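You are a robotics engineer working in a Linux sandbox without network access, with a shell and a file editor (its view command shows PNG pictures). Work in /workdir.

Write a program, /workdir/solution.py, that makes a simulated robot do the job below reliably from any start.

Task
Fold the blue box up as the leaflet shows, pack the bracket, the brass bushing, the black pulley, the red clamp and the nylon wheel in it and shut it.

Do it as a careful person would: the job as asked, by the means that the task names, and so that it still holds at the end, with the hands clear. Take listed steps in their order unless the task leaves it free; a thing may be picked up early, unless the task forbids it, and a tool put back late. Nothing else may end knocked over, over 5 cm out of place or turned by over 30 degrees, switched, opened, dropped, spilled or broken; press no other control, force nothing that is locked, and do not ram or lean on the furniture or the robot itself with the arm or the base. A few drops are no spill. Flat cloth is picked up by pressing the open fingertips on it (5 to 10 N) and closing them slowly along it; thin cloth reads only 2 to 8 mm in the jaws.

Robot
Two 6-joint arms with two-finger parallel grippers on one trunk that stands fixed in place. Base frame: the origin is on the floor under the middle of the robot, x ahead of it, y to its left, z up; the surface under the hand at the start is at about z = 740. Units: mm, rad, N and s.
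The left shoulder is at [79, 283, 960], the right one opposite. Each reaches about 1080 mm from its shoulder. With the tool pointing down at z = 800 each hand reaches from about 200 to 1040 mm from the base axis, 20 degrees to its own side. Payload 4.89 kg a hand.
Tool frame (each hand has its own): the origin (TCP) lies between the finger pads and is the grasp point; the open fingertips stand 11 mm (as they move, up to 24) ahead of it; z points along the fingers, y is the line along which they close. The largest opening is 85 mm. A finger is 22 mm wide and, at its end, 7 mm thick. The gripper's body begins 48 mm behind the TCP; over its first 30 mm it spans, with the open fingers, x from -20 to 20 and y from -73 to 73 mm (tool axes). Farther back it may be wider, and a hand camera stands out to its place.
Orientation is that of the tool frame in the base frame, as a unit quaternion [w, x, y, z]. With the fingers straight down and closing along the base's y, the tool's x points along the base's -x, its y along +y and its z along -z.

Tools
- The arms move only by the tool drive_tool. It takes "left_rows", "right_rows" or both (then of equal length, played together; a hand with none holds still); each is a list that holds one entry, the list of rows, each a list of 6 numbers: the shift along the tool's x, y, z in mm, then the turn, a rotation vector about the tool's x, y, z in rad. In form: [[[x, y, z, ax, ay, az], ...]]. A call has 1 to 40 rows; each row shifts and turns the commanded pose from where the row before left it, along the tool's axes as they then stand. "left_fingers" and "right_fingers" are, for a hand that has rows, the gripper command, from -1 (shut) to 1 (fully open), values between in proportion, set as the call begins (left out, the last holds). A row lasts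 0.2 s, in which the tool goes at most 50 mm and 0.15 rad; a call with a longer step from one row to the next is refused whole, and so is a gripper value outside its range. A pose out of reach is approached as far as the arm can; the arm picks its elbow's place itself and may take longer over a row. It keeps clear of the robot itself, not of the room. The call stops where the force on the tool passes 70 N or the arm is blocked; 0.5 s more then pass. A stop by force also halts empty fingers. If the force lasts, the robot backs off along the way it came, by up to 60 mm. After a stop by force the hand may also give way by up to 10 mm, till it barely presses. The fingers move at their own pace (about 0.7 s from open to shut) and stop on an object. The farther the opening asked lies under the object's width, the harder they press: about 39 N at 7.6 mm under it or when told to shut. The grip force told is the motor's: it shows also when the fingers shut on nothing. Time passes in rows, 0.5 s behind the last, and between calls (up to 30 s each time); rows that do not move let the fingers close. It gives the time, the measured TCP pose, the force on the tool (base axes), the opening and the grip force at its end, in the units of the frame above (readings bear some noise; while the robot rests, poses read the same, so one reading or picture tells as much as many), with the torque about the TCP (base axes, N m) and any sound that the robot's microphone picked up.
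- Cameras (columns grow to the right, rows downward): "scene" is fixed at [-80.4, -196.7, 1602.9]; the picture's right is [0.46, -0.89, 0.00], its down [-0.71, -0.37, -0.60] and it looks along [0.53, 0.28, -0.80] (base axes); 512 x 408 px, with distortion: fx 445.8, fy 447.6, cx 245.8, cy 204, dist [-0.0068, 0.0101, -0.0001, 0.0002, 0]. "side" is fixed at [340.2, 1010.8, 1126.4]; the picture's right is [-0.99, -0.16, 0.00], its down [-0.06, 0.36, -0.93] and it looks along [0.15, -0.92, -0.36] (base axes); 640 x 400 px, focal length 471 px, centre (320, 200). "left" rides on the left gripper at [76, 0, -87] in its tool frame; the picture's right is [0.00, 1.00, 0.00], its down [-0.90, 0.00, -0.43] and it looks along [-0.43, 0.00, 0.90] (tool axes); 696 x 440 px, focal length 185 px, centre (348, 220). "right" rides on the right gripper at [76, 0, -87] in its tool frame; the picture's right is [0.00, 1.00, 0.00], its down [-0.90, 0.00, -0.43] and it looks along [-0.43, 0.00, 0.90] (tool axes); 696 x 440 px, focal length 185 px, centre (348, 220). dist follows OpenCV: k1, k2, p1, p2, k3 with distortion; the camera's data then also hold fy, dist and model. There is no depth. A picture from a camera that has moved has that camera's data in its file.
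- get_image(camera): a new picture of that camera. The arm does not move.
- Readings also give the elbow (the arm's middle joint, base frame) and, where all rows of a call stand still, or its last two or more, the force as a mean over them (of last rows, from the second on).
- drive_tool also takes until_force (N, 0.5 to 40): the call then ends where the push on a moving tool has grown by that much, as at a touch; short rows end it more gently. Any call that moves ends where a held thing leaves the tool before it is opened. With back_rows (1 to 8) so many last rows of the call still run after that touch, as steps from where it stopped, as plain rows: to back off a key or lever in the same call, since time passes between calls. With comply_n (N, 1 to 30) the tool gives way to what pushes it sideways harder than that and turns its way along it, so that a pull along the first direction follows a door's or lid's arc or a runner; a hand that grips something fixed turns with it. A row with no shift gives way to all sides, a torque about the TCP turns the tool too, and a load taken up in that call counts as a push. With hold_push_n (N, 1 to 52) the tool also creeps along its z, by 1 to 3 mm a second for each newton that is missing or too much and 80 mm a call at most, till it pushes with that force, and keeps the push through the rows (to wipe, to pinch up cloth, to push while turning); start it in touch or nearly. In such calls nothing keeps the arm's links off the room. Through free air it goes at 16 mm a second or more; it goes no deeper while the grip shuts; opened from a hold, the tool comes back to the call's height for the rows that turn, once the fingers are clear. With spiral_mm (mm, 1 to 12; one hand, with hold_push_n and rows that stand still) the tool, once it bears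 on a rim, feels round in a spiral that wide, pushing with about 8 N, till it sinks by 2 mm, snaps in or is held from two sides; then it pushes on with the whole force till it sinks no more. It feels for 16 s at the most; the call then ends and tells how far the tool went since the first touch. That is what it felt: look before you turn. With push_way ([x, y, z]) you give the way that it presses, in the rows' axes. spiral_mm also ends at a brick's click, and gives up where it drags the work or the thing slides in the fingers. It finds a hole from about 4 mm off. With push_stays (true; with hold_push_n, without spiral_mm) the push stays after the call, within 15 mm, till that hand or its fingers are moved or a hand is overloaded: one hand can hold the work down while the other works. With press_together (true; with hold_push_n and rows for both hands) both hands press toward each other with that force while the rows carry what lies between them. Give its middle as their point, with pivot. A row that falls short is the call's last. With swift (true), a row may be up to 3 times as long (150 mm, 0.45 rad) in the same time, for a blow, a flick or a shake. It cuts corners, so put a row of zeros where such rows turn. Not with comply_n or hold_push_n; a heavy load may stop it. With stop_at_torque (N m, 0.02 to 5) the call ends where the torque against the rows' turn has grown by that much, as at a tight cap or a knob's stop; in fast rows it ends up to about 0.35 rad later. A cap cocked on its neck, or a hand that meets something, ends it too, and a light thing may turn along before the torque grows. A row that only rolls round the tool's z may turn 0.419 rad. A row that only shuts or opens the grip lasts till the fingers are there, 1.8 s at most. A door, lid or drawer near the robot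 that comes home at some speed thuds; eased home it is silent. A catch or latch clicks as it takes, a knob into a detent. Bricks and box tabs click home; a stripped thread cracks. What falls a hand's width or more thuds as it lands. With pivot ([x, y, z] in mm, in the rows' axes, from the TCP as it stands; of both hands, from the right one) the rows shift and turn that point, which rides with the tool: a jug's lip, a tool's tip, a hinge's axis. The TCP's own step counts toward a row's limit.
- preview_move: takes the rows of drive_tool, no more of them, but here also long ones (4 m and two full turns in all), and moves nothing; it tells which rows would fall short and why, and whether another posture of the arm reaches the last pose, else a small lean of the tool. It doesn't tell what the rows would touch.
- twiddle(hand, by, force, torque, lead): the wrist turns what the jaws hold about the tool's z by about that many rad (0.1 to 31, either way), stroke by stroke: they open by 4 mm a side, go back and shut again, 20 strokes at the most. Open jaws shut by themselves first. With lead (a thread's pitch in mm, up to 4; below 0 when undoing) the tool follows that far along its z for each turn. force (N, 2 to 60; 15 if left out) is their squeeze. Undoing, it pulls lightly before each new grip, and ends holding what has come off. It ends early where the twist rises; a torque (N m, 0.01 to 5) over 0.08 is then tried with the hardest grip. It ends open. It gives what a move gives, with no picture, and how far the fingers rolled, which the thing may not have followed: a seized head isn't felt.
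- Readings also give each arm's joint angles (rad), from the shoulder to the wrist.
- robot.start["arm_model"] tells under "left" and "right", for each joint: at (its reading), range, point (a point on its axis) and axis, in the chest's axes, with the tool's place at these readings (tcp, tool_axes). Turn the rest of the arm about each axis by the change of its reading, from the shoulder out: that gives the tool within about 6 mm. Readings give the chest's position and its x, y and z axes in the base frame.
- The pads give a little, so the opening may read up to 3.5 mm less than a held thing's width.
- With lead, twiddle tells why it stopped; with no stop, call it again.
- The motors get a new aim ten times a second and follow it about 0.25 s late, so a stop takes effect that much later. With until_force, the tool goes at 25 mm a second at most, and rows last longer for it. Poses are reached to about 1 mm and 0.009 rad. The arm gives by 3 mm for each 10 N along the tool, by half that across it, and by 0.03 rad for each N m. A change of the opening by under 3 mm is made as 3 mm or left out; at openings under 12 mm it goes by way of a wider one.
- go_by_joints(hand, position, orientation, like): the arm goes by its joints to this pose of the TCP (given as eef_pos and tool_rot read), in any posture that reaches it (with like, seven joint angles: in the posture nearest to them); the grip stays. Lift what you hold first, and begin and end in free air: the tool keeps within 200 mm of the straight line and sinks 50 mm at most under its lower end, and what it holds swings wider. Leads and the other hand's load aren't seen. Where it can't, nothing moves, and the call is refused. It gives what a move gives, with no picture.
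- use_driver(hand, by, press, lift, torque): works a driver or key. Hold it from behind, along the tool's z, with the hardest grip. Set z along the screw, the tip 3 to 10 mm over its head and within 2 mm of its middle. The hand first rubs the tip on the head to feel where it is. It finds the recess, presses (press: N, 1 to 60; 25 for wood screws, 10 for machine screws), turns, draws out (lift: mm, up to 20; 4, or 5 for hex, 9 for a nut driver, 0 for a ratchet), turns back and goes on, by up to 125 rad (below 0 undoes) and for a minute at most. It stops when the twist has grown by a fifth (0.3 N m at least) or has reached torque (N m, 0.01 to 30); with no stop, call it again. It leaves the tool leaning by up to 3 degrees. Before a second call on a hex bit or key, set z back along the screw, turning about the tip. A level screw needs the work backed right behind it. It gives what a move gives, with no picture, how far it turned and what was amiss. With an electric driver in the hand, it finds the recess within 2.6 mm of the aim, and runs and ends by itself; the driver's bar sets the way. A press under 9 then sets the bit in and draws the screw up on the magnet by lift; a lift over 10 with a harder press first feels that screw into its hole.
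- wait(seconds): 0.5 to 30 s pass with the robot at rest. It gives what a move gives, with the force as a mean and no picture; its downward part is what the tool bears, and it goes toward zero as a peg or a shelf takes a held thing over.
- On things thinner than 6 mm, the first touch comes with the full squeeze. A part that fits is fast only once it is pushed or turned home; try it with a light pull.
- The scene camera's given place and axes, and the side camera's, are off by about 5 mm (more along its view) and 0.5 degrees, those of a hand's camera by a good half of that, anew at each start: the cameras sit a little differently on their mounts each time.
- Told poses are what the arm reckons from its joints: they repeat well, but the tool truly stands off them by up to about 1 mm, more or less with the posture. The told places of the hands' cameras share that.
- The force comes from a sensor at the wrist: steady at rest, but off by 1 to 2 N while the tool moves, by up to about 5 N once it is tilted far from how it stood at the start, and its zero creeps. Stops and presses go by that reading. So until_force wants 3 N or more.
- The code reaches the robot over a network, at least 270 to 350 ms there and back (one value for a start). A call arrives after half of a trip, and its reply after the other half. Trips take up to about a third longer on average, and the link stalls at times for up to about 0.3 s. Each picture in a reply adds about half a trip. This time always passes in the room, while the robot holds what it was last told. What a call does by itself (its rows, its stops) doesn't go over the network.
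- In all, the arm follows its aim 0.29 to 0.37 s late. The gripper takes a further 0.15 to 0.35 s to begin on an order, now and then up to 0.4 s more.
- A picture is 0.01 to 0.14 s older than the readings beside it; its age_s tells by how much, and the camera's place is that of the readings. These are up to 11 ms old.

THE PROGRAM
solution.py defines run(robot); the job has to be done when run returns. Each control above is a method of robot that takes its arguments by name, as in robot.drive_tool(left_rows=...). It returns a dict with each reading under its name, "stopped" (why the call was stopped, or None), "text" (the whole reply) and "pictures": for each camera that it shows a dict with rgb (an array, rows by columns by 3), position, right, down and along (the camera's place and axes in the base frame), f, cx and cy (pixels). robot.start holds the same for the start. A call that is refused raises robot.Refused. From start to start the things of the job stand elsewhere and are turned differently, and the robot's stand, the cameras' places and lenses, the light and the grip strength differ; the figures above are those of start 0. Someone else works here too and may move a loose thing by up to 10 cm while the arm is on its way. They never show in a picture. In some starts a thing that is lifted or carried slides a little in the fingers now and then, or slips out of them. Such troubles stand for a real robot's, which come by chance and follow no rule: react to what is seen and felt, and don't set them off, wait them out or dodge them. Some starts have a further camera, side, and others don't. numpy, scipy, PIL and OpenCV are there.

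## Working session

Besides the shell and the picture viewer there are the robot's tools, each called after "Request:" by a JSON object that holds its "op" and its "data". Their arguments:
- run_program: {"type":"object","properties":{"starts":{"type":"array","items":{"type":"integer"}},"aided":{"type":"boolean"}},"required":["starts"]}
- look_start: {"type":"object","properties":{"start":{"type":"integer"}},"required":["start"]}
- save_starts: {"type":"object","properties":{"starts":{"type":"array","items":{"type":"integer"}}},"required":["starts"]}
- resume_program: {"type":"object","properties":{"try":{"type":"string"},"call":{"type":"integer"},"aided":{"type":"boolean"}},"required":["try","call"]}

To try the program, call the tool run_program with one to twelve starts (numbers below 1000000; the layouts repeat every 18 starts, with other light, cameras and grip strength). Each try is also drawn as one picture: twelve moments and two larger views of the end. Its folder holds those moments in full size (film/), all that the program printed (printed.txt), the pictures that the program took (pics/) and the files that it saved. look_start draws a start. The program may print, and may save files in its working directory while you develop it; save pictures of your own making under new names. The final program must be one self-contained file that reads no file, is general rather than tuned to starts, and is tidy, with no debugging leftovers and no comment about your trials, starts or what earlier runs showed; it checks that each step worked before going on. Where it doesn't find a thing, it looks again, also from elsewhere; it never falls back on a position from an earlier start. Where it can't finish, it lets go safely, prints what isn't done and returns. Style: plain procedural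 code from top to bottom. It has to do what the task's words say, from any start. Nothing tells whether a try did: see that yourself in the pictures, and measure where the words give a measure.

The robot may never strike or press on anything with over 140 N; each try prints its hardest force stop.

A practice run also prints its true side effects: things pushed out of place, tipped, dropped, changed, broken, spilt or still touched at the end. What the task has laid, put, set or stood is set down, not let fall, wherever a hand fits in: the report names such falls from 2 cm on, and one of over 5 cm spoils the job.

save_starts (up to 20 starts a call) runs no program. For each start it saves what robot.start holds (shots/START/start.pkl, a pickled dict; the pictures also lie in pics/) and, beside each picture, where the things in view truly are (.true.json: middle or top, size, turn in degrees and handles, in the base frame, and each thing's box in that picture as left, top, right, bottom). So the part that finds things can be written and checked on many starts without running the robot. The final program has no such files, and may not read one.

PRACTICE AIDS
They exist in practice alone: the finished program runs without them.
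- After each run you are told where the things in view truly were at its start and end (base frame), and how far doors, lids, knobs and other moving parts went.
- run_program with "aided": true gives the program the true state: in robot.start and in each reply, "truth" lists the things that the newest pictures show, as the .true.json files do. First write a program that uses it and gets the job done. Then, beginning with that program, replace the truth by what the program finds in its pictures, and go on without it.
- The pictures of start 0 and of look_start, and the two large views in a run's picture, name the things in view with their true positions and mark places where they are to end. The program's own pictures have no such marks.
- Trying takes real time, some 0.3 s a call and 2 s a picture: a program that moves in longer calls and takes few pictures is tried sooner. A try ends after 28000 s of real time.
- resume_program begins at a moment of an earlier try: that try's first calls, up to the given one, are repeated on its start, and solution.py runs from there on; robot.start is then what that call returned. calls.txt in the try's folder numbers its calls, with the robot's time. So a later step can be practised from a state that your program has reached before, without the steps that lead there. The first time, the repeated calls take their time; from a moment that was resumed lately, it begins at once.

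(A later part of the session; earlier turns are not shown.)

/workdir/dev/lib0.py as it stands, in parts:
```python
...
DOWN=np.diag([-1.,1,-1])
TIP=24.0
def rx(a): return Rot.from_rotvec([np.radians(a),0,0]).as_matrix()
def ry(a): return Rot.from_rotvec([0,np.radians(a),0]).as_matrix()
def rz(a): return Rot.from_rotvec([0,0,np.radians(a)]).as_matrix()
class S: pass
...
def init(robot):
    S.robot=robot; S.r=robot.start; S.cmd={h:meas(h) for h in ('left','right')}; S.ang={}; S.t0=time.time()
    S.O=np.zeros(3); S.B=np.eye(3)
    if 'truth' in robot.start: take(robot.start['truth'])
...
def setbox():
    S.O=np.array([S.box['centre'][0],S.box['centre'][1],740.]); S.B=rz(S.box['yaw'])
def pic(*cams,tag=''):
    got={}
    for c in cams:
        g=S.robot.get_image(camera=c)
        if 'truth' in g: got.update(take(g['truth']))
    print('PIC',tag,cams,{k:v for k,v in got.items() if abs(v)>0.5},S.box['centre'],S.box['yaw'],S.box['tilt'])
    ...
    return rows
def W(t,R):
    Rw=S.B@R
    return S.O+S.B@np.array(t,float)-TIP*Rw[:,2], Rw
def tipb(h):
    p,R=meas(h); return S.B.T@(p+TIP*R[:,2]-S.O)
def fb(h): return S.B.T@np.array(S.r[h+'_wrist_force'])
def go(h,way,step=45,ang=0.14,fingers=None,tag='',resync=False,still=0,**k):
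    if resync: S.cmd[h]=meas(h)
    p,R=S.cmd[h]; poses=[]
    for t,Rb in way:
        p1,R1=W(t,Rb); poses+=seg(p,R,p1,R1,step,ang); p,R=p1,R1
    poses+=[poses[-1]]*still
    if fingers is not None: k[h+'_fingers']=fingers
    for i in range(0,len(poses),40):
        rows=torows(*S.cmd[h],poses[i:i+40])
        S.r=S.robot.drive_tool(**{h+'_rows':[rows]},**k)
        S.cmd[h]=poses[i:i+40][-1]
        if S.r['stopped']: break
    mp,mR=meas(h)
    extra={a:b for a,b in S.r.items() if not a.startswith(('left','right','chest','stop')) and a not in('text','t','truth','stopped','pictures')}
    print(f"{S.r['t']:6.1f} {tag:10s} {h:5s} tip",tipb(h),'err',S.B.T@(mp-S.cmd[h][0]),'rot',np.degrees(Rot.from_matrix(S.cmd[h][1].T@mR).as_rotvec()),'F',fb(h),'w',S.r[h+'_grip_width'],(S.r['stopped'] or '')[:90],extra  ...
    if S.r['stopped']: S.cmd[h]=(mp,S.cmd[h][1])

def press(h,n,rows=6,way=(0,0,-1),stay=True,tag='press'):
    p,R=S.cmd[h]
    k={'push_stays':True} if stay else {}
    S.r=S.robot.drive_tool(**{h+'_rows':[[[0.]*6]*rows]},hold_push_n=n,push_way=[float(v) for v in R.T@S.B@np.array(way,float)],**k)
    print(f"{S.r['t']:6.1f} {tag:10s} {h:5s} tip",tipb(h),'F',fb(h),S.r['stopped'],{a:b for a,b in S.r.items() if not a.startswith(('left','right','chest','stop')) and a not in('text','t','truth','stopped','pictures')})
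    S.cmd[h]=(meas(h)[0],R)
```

```bash
cd /workdir; cat $(ls -d runs/* | tail -1)/printed.txt | cut -c1-250
```

```text
{'name': 'blue box', 'centre': [433.0, 171.0, 741.0], 'size': [183.0, 173.0, 3.0], 'yaw': 1.0, 'tilt': 0, 'foot_top_z': [740.0, 743.0]}
   4.0            right tip [ 30.1 -39.6  20.1] err [0.1 0.4 0.1] rot [ 0.1 -0.2 -0. ] F [-1.4 -1.2 -0.7] w 0.0  
   5.3            right tip [ 30.2 -40.   10. ] err [ 0.2 -0.   0. ] rot [-0.1  0.   0. ] F [-1.3 -0.9 -0.9] w 0.0  
   7.4 press      right tip [ 30.  -39.7   7.9] F [-5.2 -3.2 14.8] None {}
t: 7.4
left_eef_pos: [543.8, 135.1, 1039.1]
left_tool_rot: [0.0, -0.001, 1.0, 0.0]
left_wrist_force: [0.1, 0.2, -0.4]
left_mean force: [0.18, 0.0, -0.44]
left_moment: [-0.01, 0.04, -0.02]
left_grip_width: 85.2
left_gripper_force: 0.1
left_joint angles: [0.291, 0.155, 0.0, 1.67, 1.826, 1.571, 0.291]
left_elbow: [120.9, 394.0, 1380.0]
right_eef_pos: [463.9, 119.7, 768.6]
right_tool_rot: [-0.184, 0.689, -0.676, -0.186]
right_wrist_force: [-5.1, -3.3, 14.8]
right_mean force: [-4.74, -3.13, 12.99]
right_still pressing with: 15
right_moment: [0.18, -0.09, -0.14]
right_grip_width: 0.0
right_gripper_force: 33.8
right_joint angles: [0.567, 0.696, 0.0, 1.913, 2.908, 1.126, -0.955]
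right_elbow: [286.1, -267.9, 1286.2]
right joints allow a turn about the tool's z of: [4.014, -2.094]
chest position: [-0.3, -0.1, 960.1]
chest axes: [[1.0, 0.0, 0.0003], [0.0, 1.0, 0.0001], [-0.0003, -0.0001, 1.0]]
  11.8            left  tip [-160.3   20.3   10.6] err [-0.2  0.3  0.6] rot [-0.2  0.1  0. ] F [ 0.4 -0.3 -0.3] w 0.0  
  13.5            left  tip [-160.4   20.1    2.8] err [-0.4  0.1  0.8] rot [-0.1  0.1  0. ] F [ 0.1  0.5 -0.2] w 0.0  
  15.1 z1         left  tip [-160.8   20.     1.8] err [-0.8  0.   0.8] rot [-0.1  0.1  0. ] F [ 0.2  0.2 -0.3] w 0.0  
  16.7 z0.5       left  tip [-160.9   20.     0.9] err [-0.9  0.   0.4] rot [-0.1  0.1  0. ] F [ 0.   0.8 -0.4] w 0.0  
  18.3 z0         left  tip [-160.8   20.     0.9] err [-0.8  0.   0.9] rot [-0.1  0.1  0. ] F [ 0.   0.5 -0.2] w 0.0  
  19.9 z-0.5      left  tip [-160.2   19.7    0.1] err [-0.2 -0.3  0.6] rot [-0.1  0.1  0. ] F [ 0.2  0.9 -0.4] w 0.0  
  21.4 z-1        left  tip [-160.3   19.6   -0.2] err [-0.3 -0.4  0.8] rot [-0.1  0.1  0. ] F [0.1 0.6 1.8] w 0.0  
  22.9 z-1.5      left  tip [-160.3   19.6   -0.2] err [-0.3 -0.4  1.3] rot [-0.1  0.1  0. ] F [0.4 0.4 1.8] w 0.0  
  24.5            left  tip [-156.6   19.9    0. ] err [-5.5 -0.1  1. ] rot [-0.2  0.1  0. ] F [ 0.9  0.2 -0.5] w 0.0 stopped in row 4 (left hand): the force on the tool passed its limit at 70 N (the readings 
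  26.4 x-150.0    left  tip [-150.    20.2    0. ] err [0.1 0.2 1. ] rot [-0.2  0.1  0. ] F [0.  0.6 0.7] w 0.0 stopped in row 3 (left hand): the force on the tool passed its limit at 70 N (the readings 
  28.1 x-149.5    left  tip [-149.    19.1   -0.1] err [ 0.5 -0.9  0.9] rot [-0.1  0.1  0. ] F [0.9 0.2 0.2] w 0.0 stopped in row 3 (left hand): the force on the tool passed its limit at 70 N (the readings 
  29.6 x-149.0    left  tip [-149.2   20.1   -0.3] err [-0.2  0.2  0.7] rot [-0.1  0.2  0. ] F [ 0.6 -1.6  2.6] w 0.0  
  31.4 x-148.5    left  tip [-149.2   20.1   -0.3] err [-0.7  0.2  0.7] rot [-0.1  0.2  0. ] F [ 0.2 -1.6  2.8] w 0.0  
  32.9 x-148.0    left  tip [-148.9   20.4   -0.3] err [-0.9  0.5  0.7] rot [-0.2  0.2  0. ] F [-1. -1.  3.] w 0.0  
  34.5 x-147.5    left  tip [-147.4   20.3   -0.2] err [0.1 0.4 0.8] rot [-0.1  0.1  0. ] F [-0.3  1.1  3.2] w 0.0  
  36.0 x-147.0    left  tip [-147.4   20.3   -0.2] err [-0.4  0.4  0.8] rot [-0.1  0.1  0. ] F [-0.4  1.   3.4] w 0.0  
  37.6 x-146.5    left  tip [-146.7   20.2    0. ] err [-0.2  0.3  1. ] rot [-0.1  0.1  0. ] F [0.4 0.1 2.1] w 0.0  
  39.2 x-146.0    left  tip [-146.7   20.2    0. ] err [-0.7  0.3  1. ] rot [-0.1  0.1  0. ] F [-0.4  0.3  3.3] w 0.0  
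  40.8 x-145.5    left  tip [-145.2   20.4   -0.1] err [0.3 0.4 0.9] rot [-0.1  0.1  0. ] F [0.3 1.  3.3] w 0.0  
  42.3 x-145.0    left  tip [-145.2   20.4   -0.1] err [-0.2  0.4  0.9] rot [-0.1  0.1  0. ] F [0.3 0.5 3. ] w 0.0  
  43.9 x-144.5    left  tip [-145.    20.6   -0.1] err [-0.5  0.6  0.9] rot [-0.2  0.2  0. ] F [-1.7 -1.2  3.5] w 0.0  
  45.4 x-144.0    left  tip [-144.2   20.3   -0.2] err [-0.2  0.3  0.8] rot [-0.1  0.1  0. ] F [1.7 0.1 1.4] w 0.0  
  47.0 x-143.5    left  tip [-144.3   20.3   -0.2] err [-0.8  0.3  0.8] rot [-0.1  0.1  0. ] F [-0.2  0.3  4.1] w 0.0  
PIC  ('left',) {} [436.0, 171.0, 742.0] 1.0 0
right [-1.3 -1.4 -1.3] [ 30.3 -39.8   8.4]
  49.3 a2         left  tip [-144.3   20.3    0.9] err [-0.8  0.3  0.3] rot [-0.1  0.1  0. ] F [ 0.3  0.4 -0.3] w 0.0  
  51.1 a4         left  tip [-144.2   20.5    1.9] err [-0.8  0.5 -0.3] rot [-0.1  0.1  0. ] F [ 0.   0.3 -0.4] w 0.0  
  52.8 a6         left  tip [-142.8   20.6    3.5] err [ 0.5  0.6 -0.2] rot [-0.1  0.1  0. ] F [ 0.2  0.4 -0.9] w 0.0  
PIC  ('right',) {} [436.0, 171.0, 742.0] 1.0 0
  55.1 a8         left  tip [-142.8   20.4    5.6] err [0.3 0.4 0.3] rot [-0.1  0.1  0. ] F [ 0.7  0.3 -1. ] w 0.0  
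  56.9 a10        left  tip [-142.9   20.2    6.7] err [-0.1  0.2 -0.2] rot [-0.1  0.1  0. ] F [ 0.3  0.1 -0.7] w 0.0  
  58.9 a15        left  tip [-141.7   20.5    9.4] err [ 0.3  0.6 -0.2] rot [-0.1  0.1  0. ] F [ 0.   0.3 -0.5] w 0.0  
PIC  ('right',) {} [436.0, 171.0, 742.0] 1.0 0
  61.5 a20        left  tip [-140.9   19.8   12.7] err [-0.1 -0.1 -0.3] rot [-0.1  0.1  0. ] F [ 0.2  0.5 -0.2] w 0.0  
  63.7 a25        left  tip [-139.3   20.4   16.3] err [-0.   0.4  0. ] rot [-0.1  0.1  0. ] F [ 0.   0.6 -0.7] w 0.0  
  65.8 a30        left  tip [-137.7   20.4   19.4] err [-0.2  0.4 -0. ] rot [-0.1  0.1  0. ] F [-0.3  0.7 -0.7] w 0.0  
PIC  ('right',) {} [436.0, 171.0, 741.0] 1.0 0
  69.3 a40        left  tip [-132.4   20.9   24.7] err [ 0.5  0.9 -0.6] rot [-0.1  0.1  0. ] F [ 0.4  0.7 -0.5] w 0.0  
  71.6            left  tip [-119.6   20.    24.2] err [ 0.4 -0.  -0.8] rot [-0.1  0.1  0. ] F [ 0.1  0.4 -0.7] w 0.0  
PIC  ('right',) {} [436.0, 171.0, 741.0] 1.0 0
  74.4            left  tip [-109.5   19.9   24.5] err [ 0.5 -0.1 -0.5] rot [-0.1  0.1  0. ] F [-0.3  0.5 -0.8] w 0.0  
PIC  ('right',) {} [436.0, 171.0, 741.0] 1.0 0
  77.0            left  tip [-99.5  20.5  24.3] err [ 0.5  0.5 -0.7] rot [-0.1  0.1  0. ] F [-0.2  0.4 -1. ] w 0.0  
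PIC  ('right',) {} [436.0, 171.0, 741.0] 1.0 0
  79.7            left  tip [-159.3   20.4   24. ] err [ 0.7  0.5 -1. ] rot [-0.1  0.1  0. ] F [ 0.5  0.3 -0.4] w 0.0  
PIC  ('right',) {} [436.0, 171.0, 741.0] 1.0 0
PIC  ('right',) {} [436.0, 171.0, 741.0] 1.0 0
  95.7            left  tip [-89.3  20.3  24. ] err [ 0.7  0.4 -1. ] rot [-0.1  0.1  0. ] F [-0.5  0.5 -0.8] w 0.0  
PIC  ('right',) {} [436.0, 171.0, 741.0] 1.0 0
  98.5            left  tip [-159.6   21.    24.2] err [ 0.4  1.  -0.8] rot [-0.1  0.1  0. ] F [ 0.4  0.5 -0.6] w 0.0  
PIC  ('right',) {} [436.0, 171.0, 741.0] 1.0 0
 103.6            left  tip [-79.4  20.3  24.1] err [ 0.6  0.3 -0.9] rot [-0.1  0.1  0. ] F [ 0.   0.6 -0.6] w 0.0  
PIC  ('right',) {} [436.0, 171.0, 741.0] 1.0 0
 106.6            left  tip [-159.5   20.7   24.6] err [ 0.5  0.7 -0.4] rot [-0.1  0.1  0. ] F [ 0.1  0.2 -0.2] w 0.0  
PIC  ('right',) {} [436.0, 171.0, 741.0] 1.0 0
 112.1            left  tip [-69.6  20.   24.1] err [ 0.4  0.  -0.9] rot [-0.1  0.1  0. ] F [ 0.2  0.5 -0.3] w 0.0  
PIC  ('right',) {} [436.0, 171.0, 741.0] 1.0 0
 115.2            left  tip [-159.3   21.    24.3] err [ 0.7  1.1 -0.7] rot [-0.1  0.1  0. ] F [ 0.2 -0.1 -0.3] w 0.0  
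PIC  ('right',) {} [436.0, 171.0, 741.0] 1.0 0
168.4307906627655
```

```bash
cd /workdir; cat > dev/e3.py <<'E'
def run(robot):
    init(robot); setbox(); print(S.box)
    RH=rx(30)@rz(90)@DOWN
    RL=rx(0)@rz(90)@DOWN
    go('right',[([30,-60,150],RH),([30,-40,20],RH)],fingers=-1)
    go('right',[([30,-40,10],RH)],step=5)
    press('right',20)
    go('left',[([-170,0,200],RL),([-152,20,10],RL)],fingers=-1)
    go('left',[([-152,20,2],RL)],step=5,still=2)
    z0=0.3
    go('left',[([-150,20,z0],RL)],step=1,still=2)
    for x in np.arange(-149,-143,1):
        go('left',[([x,20,z0],RL)],still=2,tag=f'x{x}')
        if fb('left')[0]<-4: break
    pic('left')
    print('right',fb('right'),tipb('right'))
    r=-x-91.5-6.6
    for a in (2,4,6,8,10,15,20,25,30,40):
        A=np.radians(a)
        go('left',[([-91.5-6.6-r*np.cos(A),20,z0+r*np.sin(A)*(1 if a<12 else 0.9)],RL)],step=1,still=2,tag=f'a{a}')
        if a in (6,15,30): pic('right')
    if S.ang['left side']<5: return
    for x in (-120,-110,-100):
        go('left',[([x,20,25],RL)],step=3,still=2)
        pic('right')
    go('left',[([-160,20,25],RL)],step=10)
    pic('right')
    robot.wait(seconds=10)
    pic('right')
    for x in (-90,-80,-70):
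        go('left',[([x,20,25],RL)],step=5,still=2)
        pic('right')
        go('left',[([-160,20,25],RL)],step=10)
        pic('right')
    print(time.time()-S.t0)
E
cat dev/lib0.py dev/e3.py > solution.py
```

```text
(no output)
```

Request:
{"op": "run_program", "data": {"starts": [1], "aided": true}}

```text
start 1: the program ran to its end; ended at 47 s after 26 calls; force stops 0; side effects: parts box is still touched; picture: runs/005_start1/film.png
truly, at the start (base frame, mm): blue box middle [433.0, 171.0, 741.0], turned 1.0 degrees; bracket middle [318.0, -206.0, 749.0], turned 0.0 degrees; blue box inside top [433.0, 172.0, 743.0], turned 1.0 degrees; brass bushing middle [360.0, -72.0, 750.0], turned 18.0 degrees; black pulley middle [378.0, -138.0, 749.0], turned 129.0 degrees; red clamp middle [445.0, -87.0, 749.0], turned -112.0 degrees; nylon wheel middle [485.0, -194.0, 750.0], turned 177.0 degrees; box leaflet middle [723.0, 253.0, 873.0], turned -78.0 degrees; blue box right side middle [549.0, 173.0, 741.0], turned to 0.0 degrees (shut 90.0, open 0.0); blue box right front ear middle [551.0, 60.0, 741.0], turned to -0.0 degrees (shut 90.0, open 0.0); blue box front wall middle [435.0, 59.0, 741.0], turned to -0.0 degrees (shut 90.0, open 0.0); blue box right back ear middle [547.0, 283.0, 741.0], turned to 0.0 degrees (shut 90.0, open 0.0); blue box wall top middle [435.0, 32.0, 741.0], turned to -0.0 degrees (shut 90.0, open 0.0); blue box inner wall middle [436.0, 4.0, 741.0], turned to 0.0 degrees (shut 90.0, open 0.0); green work shirt middle [535.0, -544.0, 781.0], its own corners (two of the hem, then the upper outer ends) [[399.0, -500.0, 742.0], [535.0, -526.0, 741.0], [449.0, -620.0, 743.0], [465.0, -465.0, 741.0]],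 the middle of its top edge [674.0, -553.0, 749.0], 13% lying open; blue box back wall middle [431.0, 282.0, 741.0], turned to -0.0 degrees (shut 90.0, open 0.0)
truly, at the end (base frame, mm): blue box middle [434.0, 171.0, 741.0], turned 1.0 degrees; bracket middle [318.0, -206.0, 749.0], turned 0.0 degrees; blue box inside top [434.0, 173.0, 743.0], turned 1.0 degrees; brass bushing middle [360.0, -72.0, 750.0], turned 18.0 degrees; black pulley middle [378.0, -138.0, 749.0], turned 129.0 degrees; red clamp middle [445.0, -87.0, 749.0], turned -112.0 degrees; nylon wheel middle [485.0, -194.0, 750.0], turned 177.0 degrees; blue box left side middle [318.0, 169.0, 741.0], turned to 0.0 degrees (shut 90.0, open 0.0); blue box front wall middle [436.0, 60.0, 741.0], turned to 0.0 degrees (shut 90.0, open 0.0); blue box wall top middle [436.0, 32.0, 742.0], turned to -0.0 degrees (shut 90.0, open 0.0); blue box right side middle [550.0, 173.0, 741.0], turned to 0.0 degrees (shut 90.0, open 0.0); blue box left back ear middle [316.0, 280.0, 742.0], turned to 0.0 degrees (shut 90.0, open 0.0); blue box right front ear middle [552.0, 61.0, 742.0], turned to 0.0 degrees (shut 90.0, open 0.0); blue box inner wall middle [436.0, 5.0, 742.0], turned to -0.0 degrees (shut 90.0, open 0.0); blue box left front ear middle [320.0, 57.0, 742.0], turned to 0.0 degrees (shut 90.0, open 0.0); blue box back wall middle [432.0, 282.0, 741.0], turned to 0.0 degrees (shut 90.0, open 0.0)
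truly, parts that move: blue box right side turns from 90 (shut) to 0 (open) degrees: 0 at the start, 0 to 0 on the way, 0 at the end; blue box right front ear turns from 90 (shut) to 0 (open) degrees: -0 at the start, -0 to -0 on the way, 0 at the end; blue box front wall turns from 90 (shut) to 0 (open) degrees: -0 at the start, -0 to -0 on the way, 0 at the end; blue box right back ear turns from 90 (shut) to 0 (open) degrees: 0 at the start, 0 to 0 on the way, 0 at the end; blue box wall top turns from 90 (shut) to 0 (open) degrees: -0 at the start, -0 to -0 on the way, -0 at the end; blue box inner wall turns from 90 (shut) to 0 (open) degrees: 0 at the start, 0 to 0 on the way, -0 at the end; blue box back wall turns from 90 (shut) to 0 (open) degrees: -0 at the start, -0 to -0 on the way, 0 at the end; blue box left side turns from 90 (shut) to 0 (open) degrees: 0 at the start, 0 to 0 on the way, 0 at the end
4] None {}
  11.8            left  tip [-152.7   19.5   10.6] err [-0.7 -0.5  0.6] rot [ 0.  -0.2  0. ] F [ 0.6 -0.1 -0.1] w 0.0  
  13.5            left  tip [-152.1   19.9    2.8] err [-0.2 -0.1  0.8] rot [ 0.1 -0.1  0. ] F [ 0.5  0.2 -0.6] w 0.0  
  15.5            left  tip [-150.1   19.8    1. ] err [-0.2 -0.3  0.7] rot [ 0.1 -0.1  0. ] F [-0.2  0.7 -0.6] w 0.0  
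  17.1 x-149      left  tip [-148.8   19.6    1.2] err [ 0.1 -0.4  0.9] rot [ 0.1 -0.1  0. ] F [-0.1  0.7 -0.4] w 0.0  
  18.6 x-148      left  tip [-148.4   20.4    0.2] err [-0.5  0.4 -0.1] rot [ 0.1 -0.1  0. ] F [ 0.1  0.5 -0.5] w 0.0  
  20.2 x-147      left  tip [-147.4   20.1    0.3] err [-0.5  0.1  0. ] rot [ 0.1 -0.1  0. ] F [ 0.1  0.2 -0.5] w 0.0  
  21.7 x-146      left  tip [-145.8   19.8    0.7] err [ 0.1 -0.2  0.4] rot [0.2 0.  0. ] F [ 0.4  0.4 -0.3] w 0.0  
  23.3 x-145      left  tip [-145.1   19.7    1.5] err [-0.2 -0.3  1.2] rot [0.2 0.  0. ] F [-1.5  0.5  2.6] w 0.0  
  24.8 x-144      left  tip [-144.2   19.7    2.2] err [-0.3 -0.4  1.9] rot [ 0.1 -0.1  0. ] F [-2.3  0.1  4.2] w 0.0  
PIC  ('left',) {} [433.0, 171.0, 741.0] 1.0 0
right [-5.2 -2.9 18.9] [ 30.4 -39.6   7.8]
  27.1 a2         left  tip [-144.3   19.6    2.6] err [-0.4 -0.5  0.7] rot [ 0.2 -0.1  0.1] F [1.2 0.3 0.8] w 0.0  
  28.8 a4         left  tip [-143.9   20.2    3.5] err [-0.1  0.2 -0. ] rot [ 0.1 -0.1  0.1] F [ 0.5  0.2 -0.5] w 0.0  
  30.6 a6         left  tip [-143.6   19.5    4.9] err [ 0.1 -0.5 -0.2] rot [ 0.1 -0.1  0.1] F [ 0.2  0.6 -0.3] w 0.0  
PIC  ('right',) {} [434.0, 171.0, 741.0] 1.0 0
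  32.8 a8         left  tip [-143.5   20.1    7.4] err [-0.   0.1  0.7] rot [0.2 0.  0.1] F [-0.1  0.5 -0.7] w 0.0  
  34.5 a10        left  tip [-143.9   19.7    8.5] err [-0.7 -0.3  0.2] rot [0.2 0.  0.1] F [ 0.1  0.1 -0.8] w 0.0  
  36.5 a15        left  tip [-142.9   19.7   11.5] err [-0.5 -0.3  0.5] rot [ 0.1 -0.1  0.1] F [ 0.3  0.6 -0.1] w 0.0  
PIC  ('right',) {} [434.0, 171.0, 741.0] 1.0 0
  39.3 a20        left  tip [-141.5   20.3   15.1] err [-0.3  0.3  0.7] rot [ 0.1 -0.1  0.1] F [ 0.3  0.7 -0.5] w 0.0  
  41.4 a25        left  tip [-139.7   20.5   18.1] err [-0.1  0.4  0.3] rot [ 0.1 -0.1  0.1] F [ 0.2  0.3 -0.7] w 0.0  
  43.6 a30        left  tip [-137.4   20.    21.6] err [0.4 0.  0.6] rot [0.2 0.  0.1] F [-0.2  0.4 -0.4] w 0.0  
PIC  ('right',) {} [434.0, 171.0, 741.0] 1.0 0
  47.1 a40        left  tip [-133.4   19.9   26.6] err [-0.2 -0.2 -0.3] rot [ 0.1 -0.1  0.1] F [-0.1  0.4 -0.8] w 0.0
```

```bash
cd /workdir; cat $(ls -d runs/* | tail -1)/printed.txt | cut -c1-250 | head -32
```

```text
{'name': 'blue box', 'centre': [433.0, 171.0, 741.0], 'size': [183.0, 173.0, 3.0], 'yaw': 1.0, 'tilt': 0, 'foot_top_z': [740.0, 743.0]}
   4.0            right tip [ 30.1 -39.6  20.1] err [0.1 0.4 0.1] rot [ 0.1 -0.2 -0. ] F [-1.4 -1.2 -0.7] w 0.0  
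   5.3            right tip [ 30.2 -40.   10. ] err [ 0.2 -0.   0. ] rot [-0.1  0.   0. ] F [-1.3 -0.9 -0.9] w 0.0  
   7.4 press      right tip [ 30.1 -39.8   7.8] F [-6.1 -3.6 19.4] None {}
  11.8            left  tip [-152.7   19.5   10.6] err [-0.7 -0.5  0.6] rot [ 0.  -0.2  0. ] F [ 0.6 -0.1 -0.1] w 0.0  
  13.5            left  tip [-152.1   19.9    2.8] err [-0.2 -0.1  0.8] rot [ 0.1 -0.1  0. ] F [ 0.5  0.2 -0.6] w 0.0  
  15.5            left  tip [-150.1   19.8    1. ] err [-0.2 -0.3  0.7] rot [ 0.1 -0.1  0. ] F [-0.2  0.7 -0.6] w 0.0  
  17.1 x-149      left  tip [-148.8   19.6    1.2] err [ 0.1 -0.4  0.9] rot [ 0.1 -0.1  0. ] F [-0.1  0.7 -0.4] w 0.0  
  18.6 x-148      left  tip [-148.4   20.4    0.2] err [-0.5  0.4 -0.1] rot [ 0.1 -0.1  0. ] F [ 0.1  0.5 -0.5] w 0.0  
  20.2 x-147      left  tip [-147.4   20.1    0.3] err [-0.5  0.1  0. ] rot [ 0.1 -0.1  0. ] F [ 0.1  0.2 -0.5] w 0.0  
  21.7 x-146      left  tip [-145.8   19.8    0.7] err [ 0.1 -0.2  0.4] rot [0.2 0.  0. ] F [ 0.4  0.4 -0.3] w 0.0  
  23.3 x-145      left  tip [-145.1   19.7    1.5] err [-0.2 -0.3  1.2] rot [0.2 0.  0. ] F [-1.5  0.5  2.6] w 0.0  
  24.8 x-144      left  tip [-144.2   19.7    2.2] err [-0.3 -0.4  1.9] rot [ 0.1 -0.1  0. ] F [-2.3  0.1  4.2] w 0.0  
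PIC  ('left',) {} [433.0, 171.0, 741.0] 1.0 0
right [-5.2 -2.9 18.9] [ 30.4 -39.6   7.8]
  27.1 a2         left  tip [-144.3   19.6    2.6] err [-0.4 -0.5  0.7] rot [ 0.2 -0.1  0.1] F [1.2 0.3 0.8] w 0.0  
  28.8 a4         left  tip [-143.9   20.2    3.5] err [-0.1  0.2 -0. ] rot [ 0.1 -0.1  0.1] F [ 0.5  0.2 -0.5] w 0.0  
  30.6 a6         left  tip [-143.6   19.5    4.9] err [ 0.1 -0.5 -0.2] rot [ 0.1 -0.1  0.1] F [ 0.2  0.6 -0.3] w 0.0  
PIC  ('right',) {} [434.0, 171.0, 741.0] 1.0 0
  32.8 a8         left  tip [-143.5   20.1    7.4] err [-0.   0.1  0.7] rot [0.2 0.  0.1] F [-0.1  0.5 -0.7] w 0.0  
  34.5 a10        left  tip [-143.9   19.7    8.5] err [-0.7 -0.3  0.2] rot [0.2 0.  0.1] F [ 0.1  0.1 -0.8] w 0.0  
  36.5 a15        left  tip [-142.9   19.7   11.5] err [-0.5 -0.3  0.5] rot [ 0.1 -0.1  0.1] F [ 0.3  0.6 -0.1] w 0.0  
PIC  ('right',) {} [434.0, 171.0, 741.0] 1.0 0
  39.3 a20        left  tip [-141.5   20.3   15.1] err [-0.3  0.3  0.7] rot [ 0.1 -0.1  0.1] F [ 0.3  0.7 -0.5] w 0.0  
  41.4 a25        left  tip [-139.7   20.5   18.1] err [-0.1  0.4  0.3] rot [ 0.1 -0.1  0.1] F [ 0.2  0.3 -0.7] w 0.0  
  43.6 a30        left  tip [-137.4   20.    21.6] err [0.4 0.  0.6] rot [0.2 0.  0.1] F [-0.2  0.4 -0.4] w 0.0  
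PIC  ('right',) {} [434.0, 171.0, 741.0] 1.0 0
  47.1 a40        left  tip [-133.4   19.9   26.6] err [-0.2 -0.2 -0.3] rot [ 0.1 -0.1  0.1] F [-0.1  0.4 -0.8] w 0.0  
```

```bash
cd /workdir; python3 - <<'E'
s=open('dev/lib0.py').read()
s=s.replace("S.O=np.zeros(3);","S.pt={h:np.array([0,0,24.]) for h in S.cmd}; S.O=np.zeros(3);")
s=s.replace("def W(t,R):","def W(h,t,R):").replace("-TIP*Rw[:,2], Rw","-Rw@S.pt[h], Rw").replace("p+TIP*R[:,2]-S.O","p+R@S.pt[h]-S.O").replace("W(t,Rb)","W(h,t,Rb)")
open('dev/lib0.py','w').write(s)
E
cat > dev/e4.py <<'E'
def run(robot):
    init(robot); setbox(); print(S.box)
    RH=rx(30)@rz(90)@DOWN
    go('right',[([60,-60,150],RH),([60,-40,20],RH)],fingers=-1)
    go('right',[([60,-40,10],RH)],step=5)
    S.pt['left']=np.array([0,42.6,11.])
    for th in (5,15,28):
        RL=ry(-th)@rz(90)@DOWN
        go('left',[([-150,20,100],RL),([-146,20,12],RL)],fingers=1)
        go('left',[([-146,20,6],RL)],step=3)
        press('left',3,stay=False)
        z0=tipb('left')[2]+0.3
        go('left',[([-146,20,z0+2],RL)],step=1,resync=True)
        press('right',20)
        go('left',[([-144,20,z0],RL)],step=1,still=2)
        for x in np.arange(-142,-135,1):
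            go('left',[([x,20,z0],RL)],still=2,tag=f'x{x}')
            if fb('left')[0]<-4: break
        pic('left')
        r=-x-91.5
        for a in (2,4,7,10,15):
            A=np.radians(a)
            go('left',[([-91.5-r*np.cos(A),20,z0+r*np.sin(A)*(1 if a<12 else 0.9)],RL)],step=1,still=2,tag=f'a{a}')
        pic('right')
        if S.ang['left side']>5:
            go('left',[([-155,20,20],RL)],step=5)
            pic('right')
            go('left',[([-155,20,20],RL),([-155,20,70],RL)],step=25)
            go('left',[([-132,20,70],RL),([-132,20,8],RL)],step=15)
            go('left',[([-132,20,70],RL)],step=25)
            pic('right')
    print(time.time()-S.t0)
E
cat dev/lib0.py dev/e4.py > solution.py
```

```text
(no output)
```

Request:
{"op": "run_program", "data": {"starts": [1], "aided": true}}

```text
start 1: the program ran to its end; ended at 102 s after 61 calls; force stops 0; side effects: parts box is still touched; picture: runs/006_start1/film.png
truly, at the start (base frame, mm): blue box middle [433.0, 171.0, 741.0], turned 1.0 degrees; bracket middle [318.0, -206.0, 749.0], turned 0.0 degrees; blue box inside top [433.0, 172.0, 743.0], turned 1.0 degrees; brass bushing middle [360.0, -72.0, 750.0], turned 18.0 degrees; black pulley middle [378.0, -138.0, 749.0], turned 129.0 degrees; red clamp middle [445.0, -87.0, 749.0], turned -112.0 degrees; nylon wheel middle [485.0, -194.0, 750.0], turned 177.0 degrees; box leaflet middle [723.0, 253.0, 873.0], turned -78.0 degrees; blue box right side middle [549.0, 173.0, 741.0], turned to 0.0 degrees (shut 90.0, open 0.0); blue box right front ear middle [551.0, 60.0, 741.0], turned to -0.0 degrees (shut 90.0, open 0.0); blue box front wall middle [435.0, 59.0, 741.0], turned to -0.0 degrees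 (shut 90.0, open 0.0); blue box right back ear middle [547.0, 283.0, 741.0], turned to 0.0 degrees (shut 90.0, open 0.0); blue box wall top middle [435.0, 32.0, 741.0], turned to -0.0 degrees (shut 90.0, open 0.0); blue box inner wall middle [436.0, 4.0, 741.0], turned to 0.0 degrees (shut 90.0, open 0.0); green work shirt middle [535.0, -544.0, 781.0], its own corners (two of the hem, then the upper outer ends) [[399.0, -500.0, 742.0], [535.0, -526.0, 741.0], [449.0, -620.0, 743.0], [465.0, -465.0, 741.0]], the middle of its top edge [674.0, -553.0, 749.0], 13% lying open; blue box back wall middle [431.0, 282.0, 741.0], turned to -0.0 degrees (shut 90.0, open 0.0)
truly, at the end (base frame, mm): blue box middle [435.0, 172.0, 741.0], turned 1.0 degrees; bracket middle [318.0, -206.0, 749.0], turned 0.0 degrees; blue box inside top [435.0, 173.0, 743.0], turned 1.0 degrees; brass bushing middle [360.0, -72.0, 750.0], turned 18.0 degrees; black pulley middle [378.0, -138.0, 749.0], turned 129.0 degrees; red clamp middle [445.0, -87.0, 749.0], turned -112.0 degrees; nylon wheel middle [485.0, -194.0, 750.0], turned 177.0 degrees; blue box right side middle [551.0, 173.0, 741.0], turned to 0.0 degrees (shut 90.0, open 0.0); blue box right front ear middle [552.0, 60.0, 742.0], turned to 0.0 degrees (shut 90.0, open 0.0); blue box front wall middle [436.0, 60.0, 742.0], turned to 0.0 degrees (shut 90.0, open 0.0); blue box left side middle [319.0, 170.0, 742.0], turned to 0.8 degrees (shut 90.0, open 0.0); blue box wall top middle [436.0, 32.0, 742.0], turned to -0.0 degrees (shut 90.0, open 0.0); blue box inner wall middle [437.0, 5.0, 742.0], turned to -0.0 degrees (shut 90.0, open 0.0); blue box left back ear middle [318.0, 281.0, 742.0], turned to 0.0 degrees (shut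 90.0, open 0.0); blue box left front ear middle [320.0, 58.0, 742.0], turned to -0.0 degrees (shut 90.0, open 0.0); blue box back wall middle [434.0, 283.0, 741.0], turned to 0.0 degrees (shut 90.0, open 0.0)
truly, parts that move: blue box right side turns from 90 (shut) to 0 (open) degrees: 0 at the start, 0 to 0 on the way, 0 at the end; blue box right front ear turns from 90 (shut) to 0 (open) degrees: -0 at the start, -0 to -0 on the way, 0 at the end; blue box front wall turns from 90 (shut) to 0 (open) degrees: -0 at the start, -0 to -0 on the way, 0 at the end; blue box right back ear turns from 90 (shut) to 0 (open) degrees: 0 at the start, 0 to 0 on the way, 0 at the end; blue box wall top turns from 90 (shut) to 0 (open) degrees: -0 at the start, -0 to -0 on the way, -0 at the end; blue box inner wall turns from 90 (shut) to 0 (open) degrees: 0 at the start, 0 to 0 on the way, -0 at the end; blue box back wall turns from 90 (shut) to 0 (open) degrees: -0 at the start, -0 to -0 on the way, 0 at the end; blue box left side turns from 90 (shut) to 0 (open) degrees: 0 at the start, 0 to 5.3 on the way, 0.8 at the end
0.  0.1 0.1] F [ 0.9  0.9 -0.4] w 85.2  
  68.0 a10        left  tip [-135.7   20.4    9.2] err [-0.3  0.3 -0.5] rot [-0.1  0.1  0.1] F [ 0.2  0.8 -0.3] w 85.2  
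  69.9 a15        left  tip [-134.8   20.2   11.4] err [-0.3  0.2 -0.9] rot [0.  0.1 0.1] F [ 0.3  0.6 -0.6] w 85.2  
PIC  ('right',) {'left side': 0.9} [435.0, 171.0, 741.0] 1.0 0
  72.2            left  tip [-148.7   20.7   60. ] err [-2.8  0.6 48.2] rot [0.2 0.2 0.2] F [1.5 1.1 0.5] w 85.2  
  73.6            left  tip [-148.3   20.1   59.7] err [-2.4  0.  53.9] rot [0.2 0.2 0.2] F [0.7 1.2 0.1] w 85.2  
  74.8 press      left  tip [-148.6   20.1   59.1] F [0.9 1.  0.2] None {}
  76.5            left  tip [-146.    19.7   61.6] err [-0.2 -0.1  0.3] rot [ 0.3  0.  -0.3] F [0.9 1.1 0.3] w 85.2  
  78.7 press      right tip [ 61.9 -39.2   8.1] F [-2.7 -2.3 20.8] None {}
  80.7            left  tip [-143.9   19.9   59.8] err [-0.1  0.1  0.5] rot [ 0.3  0.  -0.3] F [0.8 1.  0.3] w 85.2  
  82.2 x-142      left  tip [-142.2   20.4   59.9] err [-0.4  0.6  0.6] rot [ 0.3  0.  -0.3] F [0.8 1.  0.3] w 85.2  
  83.8 x-141      left  tip [-141.1   20.5   60.1] err [-0.3  0.7  0.8] rot [ 0.3  0.  -0.3] F [1.1 0.9 0.4] w 85.2  
  85.3 x-140      left  tip [-139.8   20.2   59. ] err [-0.   0.4 -0.3] rot [ 0.3  0.  -0.3] F [0.7 1.2 0.2] w 85.2  
  86.9 x-139      left  tip [-138.8   20.3   59.1] err [-0.   0.5 -0.2] rot [ 0.3  0.  -0.3] F [0.5 1.2 0.2] w 85.2  
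  88.5 x-138      left  tip [-137.5   20.1   59.5] err [0.3 0.3 0.2] rot [ 0.3  0.  -0.3] F [0.6 0.9 0.1] w 85.2  
  90.0 x-137      left  tip [-136.4   20.    59.5] err [0.4 0.2 0.2] rot [ 0.3  0.  -0.3] F [0.8 1.  0.5] w 85.2  
  91.6 x-136      left  tip [-135.3   20.    59.8] err [0.5 0.2 0.5] rot [ 0.3  0.  -0.3] F [0.7 1.1 0. ] w 85.2  
PIC  ('left',) {'left side': 0.8} [435.0, 172.0, 741.0] 1.0 0
  93.8 a2         left  tip [-135.7   19.9   60.9] err [0.1 0.1 0.1] rot [ 0.3  0.  -0.3] F [0.7 0.8 0.3] w 85.2  
  95.6 a4         left  tip [-135.7   19.9   62.3] err [-0.   0.1 -0.1] rot [ 0.3  0.  -0.3] F [0.5 0.9 0.3] w 85.2  
  97.5 a7         left  tip [-135.7   20.5   64.7] err [-0.2  0.7  0. ] rot [ 0.3  0.  -0.3] F [1.3 0.9 0.2] w 85.2  
  99.5 a10        left  tip [-134.7   20.    67. ] err [0.4 0.2 0. ] rot [ 0.3  0.  -0.3] F [0.9 0.7 0. ] w 85.2  
 101.4 a15        left  tip [-134.    20.1   69.7] err [0.3 0.3 0.1] rot [ 0.3  0.  -0.3] F [1.1 0.9 0.1] w 85.2  
PIC  ('right',) {'left side': 0.8} [435.0, 172.0, 741.0] 1.0 0
96.27090620994568
```

```bash
cd /workdir; cat $(ls -d runs/* | tail -1)/printed.txt | cut -c1-250 | head -62
```

```text
{'name': 'blue box', 'centre': [433.0, 171.0, 741.0], 'size': [183.0, 173.0, 3.0], 'yaw': 1.0, 'tilt': 0, 'foot_top_z': [740.0, 743.0]}
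   3.8            right tip [ 60.  -39.   20.1] err [0.  0.9 0. ] rot [ 0.  -0.2  0.4] F [-1.5 -1.2 -0.9] w 0.0  
   5.2            right tip [ 60.4 -39.4  10.1] err [0.4 0.5 0. ] rot [ 0.  -0.2  0.4] F [-1.6 -1.  -0.6] w 0.0  
   8.9            left  tip [-146.3   19.6   11.5] err [-0.3 -0.4 -0.6] rot [-0.1 -0.1 -0. ] F [0.8 0.9 0. ] w 85.2  
  10.3            left  tip [-145.9   19.3    5.9] err [ 0.1 -0.7 -0.2] rot [-0.1 -0.  -0.1] F [ 0.5  0.5 -0.4] w 85.2  
  12.4 press      left  tip [-145.7   19.4   -0. ] F [0.4 0.7 0.2] None {}
  14.0            left  tip [-146.3   20.     2. ] err [-0.2  0.  -0.3] rot [-0.1 -0.  -0.1] F [ 0.7  0.4 -0.4] w 85.2  
  16.1 press      right tip [ 60.6 -39.4   7.8] F [-6.2 -2.4 19.4] None {}
  18.0            left  tip [-144.7   19.9    0.5] err [-0.7 -0.1  0.3] rot [ 0.   0.  -0.1] F [0.2 0.5 0. ] w 85.2  
  19.6 x-142      left  tip [-142.5   20.4    0.5] err [-0.5  0.5  0.3] rot [ 0.   0.  -0.1] F [ 0.2  0.7 -0.3] w 85.2  
  21.1 x-141      left  tip [-141.6   20.2    0.8] err [-0.6  0.3  0.6] rot [ 0.   0.  -0.1] F [-0.2  0.4 -0.3] w 85.2  
  22.7 x-140      left  tip [-140.5   20.3    0.4] err [-0.4  0.3  0.1] rot [-0.1 -0.  -0.1] F [0.4 0.5 0. ] w 85.2  
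  24.3 x-139      left  tip [-139.8   20.2    0.4] err [-0.7  0.2  0.1] rot [-0.1 -0.  -0.1] F [-1.5  0.5 -0.1] w 85.2  
  25.9 x-138      left  tip [-139.6   20.3    0.3] err [-1.5  0.3 -0. ] rot [-0.1 -0.  -0.1] F [-3.2  0.7 -0.7] w 85.2  
  27.4 x-137      left  tip [-139.4   20.3    0.3] err [-2.3  0.2 -0.1] rot [-0.3 -0.1  0.1] F [-4.5  2.4  0. ] w 85.2  
PIC  ('left',) {} [434.0, 171.0, 741.0] 1.0 0
  29.6 a2         left  tip [-138.8   20.9    1.6] err [-1.8  0.8 -0.4] rot [-0.3 -0.1  0.1] F [-4.4  2.2 -0.1] w 85.2  
  31.6 a4         left  tip [-138.5   20.8    3.3] err [-1.5  0.7 -0.2] rot [-0.1 -0.1  0.1] F [-4.3  2.3 -1.5] w 85.2  
  33.5 a7         left  tip [-138.4   20.8    5.2] err [-1.7  0.8 -0.7] rot [-0.1 -0.1 -0. ] F [-2.8  0.6 -1.5] w 85.2  
  35.4 a10        left  tip [-136.5   19.8    8.4] err [-0.1 -0.1  0.2] rot [-0.1 -0.  -0.1] F [ 0.5  0.9 -0.1] w 85.2  
  37.4 a15        left  tip [-135.9   20.    11.1] err [-0.4  0.   0.2] rot [-0.1 -0.  -0.1] F [ 0.1  0.8 -0.5] w 85.2  
PIC  ('right',) {'left side': 0.6} [434.0, 171.0, 741.0] 1.0 0
  39.9            left  tip [-146.6   20.3   13.2] err [-0.6  0.2  1.1] rot [-0.1  0.1  0.1] F [1.1 0.8 0.3] w 85.2  
  41.2            left  tip [-146.9   20.3    6.5] err [-0.9  0.2  0.4] rot [-0.1  0.1  0.1] F [0.6 0.7 0.2] w 85.2  
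  43.4 press      left  tip [-146.4   20.1    1.6] F [0.7 0.6 0. ] None {}
  44.9            left  tip [-146.2   20.4    3.8] err [-0.2  0.4 -0.2] rot [-0.1  0.1  0.1] F [ 0.3  0.4 -0.5] w 85.2  
  47.1 press      right tip [ 61.5 -39.2   8.1] F [-4.7 -0.6 20.9] None {}
  49.1            left  tip [-144.4   20.3    2.1] err [-0.4  0.3  0.1] rot [-0.1  0.1  0.1] F [0.4 0.8 0.1] w 85.2  
  50.6 x-142      left  tip [-142.1   20.4    1.4] err [-0.2  0.3 -0.5] rot [0.  0.1 0.2] F [ 0.5  0.9 -0.2] w 85.2  
  52.2 x-141      left  tip [-141.1   20.3    1.6] err [-0.1  0.2 -0.3] rot [0.  0.1 0.2] F [ 0.7  0.7 -0.3] w 85.2  
  53.8 x-140      left  tip [-140.    20.3    1.9] err [0.  0.2 0. ] rot [0.  0.1 0.2] F [0.6 0.5 0. ] w 85.2  
  55.3 x-139      left  tip [-138.8   20.3    2. ] err [0.2 0.2 0.1] rot [0.  0.1 0.2] F [0.8 0.8 0. ] w 85.2  
  56.9 x-138      left  tip [-138.8   20.3    2. ] err [-0.8  0.2  0.1] rot [0.  0.1 0.2] F [ 1.   0.2 -0.1] w 85.2  
  58.5 x-137      left  tip [-137.9   20.1    1.2] err [-0.9 -0.1 -0.9] rot [-0.2 -0.   0.2] F [-2.1  0.9 -0.7] w 85.2  
  60.0 x-136      left  tip [-137.6   20.5    1.1] err [-1.5  0.4 -1. ] rot [-0.3  0.1  0.2] F [-3.2  0.5  0. ] w 85.2  
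PIC  ('left',) {} [435.0, 171.0, 741.0] 1.0 0
  62.3 a2         left  tip [-137.4   20.6    2.6] err [-1.4  0.4 -1. ] rot [-0.2 -0.   0.2] F [-2.2  0.8 -0.7] w 85.2  
  64.0 a4         left  tip [-137.4   20.7    3.9] err [-1.5  0.5 -1.3] rot [-0.2 -0.   0.2] F [-1.6  0.7 -1.3] w 85.2  
  66.0 a7         left  tip [-135.8   19.7    6.8] err [-0.1 -0.4 -0.5] rot [0.  0.1 0.1] F [ 0.9  0.9 -0.4] w 85.2  
  68.0 a10        left  tip [-135.7   20.4    9.2] err [-0.3  0.3 -0.5] rot [-0.1  0.1  0.1] F [ 0.2  0.8 -0.3] w 85.2  
  69.9 a15        left  tip [-134.8   20.2   11.4] err [-0.3  0.2 -0.9] rot [0.  0.1 0.1] F [ 0.3  0.6 -0.6] w 85.2  
PIC  ('right',) {'left side': 0.9} [435.0, 171.0, 741.0] 1.0 0
  72.2            left  tip [-148.7   20.7   60. ] err [-2.8  0.6 48.2] rot [0.2 0.2 0.2] F [1.5 1.1 0.5] w 85.2  
  73.6            left  tip [-148.3   20.1   59.7] err [-2.4  0.  53.9] rot [0.2 0.2 0.2] F [0.7 1.2 0.1] w 85.2  
  74.8 press      left  tip [-148.6   20.1   59.1] F [0.9 1.  0.2] None {}
  76.5            left  tip [-146.    19.7   61.6] err [-0.2 -0.1  0.3] rot [ 0.3  0.  -0.3] F [0.9 1.1 0.3] w 85.2  
  78.7 press      right tip [ 61.9 -39.2   8.1] F [-2.7 -2.3 20.8] None {}
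  80.7            left  tip [-143.9   19.9   59.8] err [-0.1  0.1  0.5] rot [ 0.3  0.  -0.3] F [0.8 1.  0.3] w 85.2  
  82.2 x-142      left  tip [-142.2   20.4   59.9] err [-0.4  0.6  0.6] rot [ 0.3  0.  -0.3] F [0.8 1.  0.3] w 85.2  
  83.8 x-141      left  tip [-141.1   20.5   60.1] err [-0.3  0.7  0.8] rot [ 0.3  0.  -0.3] F [1.1 0.9 0.4] w 85.2  
  85.3 x-140      left  tip [-139.8   20.2   59. ] err [-0.   0.4 -0.3] rot [ 0.3  0.  -0.3] F [0.7 1.2 0.2] w 85.2  
  86.9 x-139      left  tip [-138.8   20.3   59.1] err [-0.   0.5 -0.2] rot [ 0.3  0.  -0.3] F [0.5 1.2 0.2] w 85.2  
  88.5 x-138      left  tip [-137.5   20.1   59.5] err [0.3 0.3 0.2] rot [ 0.3  0.  -0.3] F [0.6 0.9 0.1] w 85.2  
  90.0 x-137      left  tip [-136.4   20.    59.5] err [0.4 0.2 0.2] rot [ 0.3  0.  -0.3] F [0.8 1.  0.5] w 85.2  
  91.6 x-136      left  tip [-135.3   20.    59.8] err [0.5 0.2 0.5] rot [ 0.3  0.  -0.3] F [0.7 1.1 0. ] w 85.2  
PIC  ('left',) {'left side': 0.8} [435.0, 172.0, 741.0] 1.0 0
  93.8 a2         left  tip [-135.7   19.9   60.9] err [0.1 0.1 0.1] rot [ 0.3  0.  -0.3] F [0.7 0.8 0.3] w 85.2  
  95.6 a4         left  tip [-135.7   19.9   62.3] err [-0.   0.1 -0.1] rot [ 0.3  0.  -0.3] F [0.5 0.9 0.3] w 85.2  
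  97.5 a7         left  tip [-135.7   20.5   64.7] err [-0.2  0.7  0. ] rot [ 0.3  0.  -0.3] F [1.3 0.9 0.2] w 85.2  
  99.5 a10        left  tip [-134.7   20.    67. ] err [0.4 0.2 0. ] rot [ 0.3  0.  -0.3] F [0.9 0.7 0. ] w 85.2  
 101.4 a15        left  tip [-134.    20.1   69.7] err [0.3 0.3 0.1] rot [ 0.3  0.  -0.3] F [1.1 0.9 0.1] w 85.2  
PIC  ('right',) {'left side': 0.8} [435.0, 172.0, 741.0] 1.0 0
```

```bash
cd /workdir; python3 - <<'E'
s=open('dev/lib0.py').read()
s=s.replace("""    extra={a:b for a,b in S.r.items() if not a.startswith(('left','right','chest','stop')) and a not in('text','t','truth','stopped','pictures')}""",
"""    extra=notes()""")
s+='''
STD=('t:','chest','stops so far','stopped in row')+tuple(h+x for h in('left','right') for x in('_eef','_tool','_wrist','_mean','_moment','_grip','_joint','_elbow',' joints allow','_still'))
def notes():
    return [l[:200] for l in S.r['text'].split('\\n') if not l.startswith(STD)]
'''
open('dev/lib0.py','w').write(s)
E
cat > dev/e5.py <<'E'
def run(robot):
    init(robot); setbox(); print(S.box)
    RH=rx(30)@rz(90)@DOWN
    go('right',[([40,-60,150],RH),([40,-40,20],RH)],fingers=-1)
    go('right',[([40,-40,10],RH)],step=5)
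    S.pt['left']=np.array([0,42.6,11.])
    RL=ry(-5)@rz(90)@DOWN
    go('left',[([-150,20,100],RL),([-145,20,8],RL)],fingers=1)
    press('right',25)
    z0=0.3
    go('left',[([-145,20,z0+1],RL),([-142,20,z0],RL)],step=1.5,still=2)
    go('left',[([-136,20,z0],RL)],step=1.5,still=2)
    def arc(a,r):
        A=np.radians(a); return [-91.5-r*np.cos(A),20,z0+49*np.sin(A)]
    go('left',[(arc(a,44.5+a/20),RL) for a in np.arange(3,31,3)],still=2)
    print('right',fb('right'))
    pic('right')
    if S.ang['left side']<5: return
    go('left',[([-155,20,20],RL)],step=5)
    pic('right')
    for a in (45,60,90):
        go('left',[([-145,20,4],RL)],step=8)
        A=np.radians(a)
        go('left',[([-135,20,10],RL),([-93-49*np.cos(A),20,min(30,40*np.sin(A))],RL)],step=4,still=2)
        pic('right')
        go('left',[([-150,20,25],RL)],step=10)
        pic('right')
    robot.wait(seconds=20)
    pic('right')
    for x in (-85,-75,-65):
        go('left',[([x,20,30],RL)],step=5,still=2)
        pic('right')
        go('left',[([-130,20,30],RL)],step=10)
        pic('right')
    print(time.time()-S.t0)
E
cat dev/lib0.py dev/e5.py > solution.py
```

```text
(no output)
```

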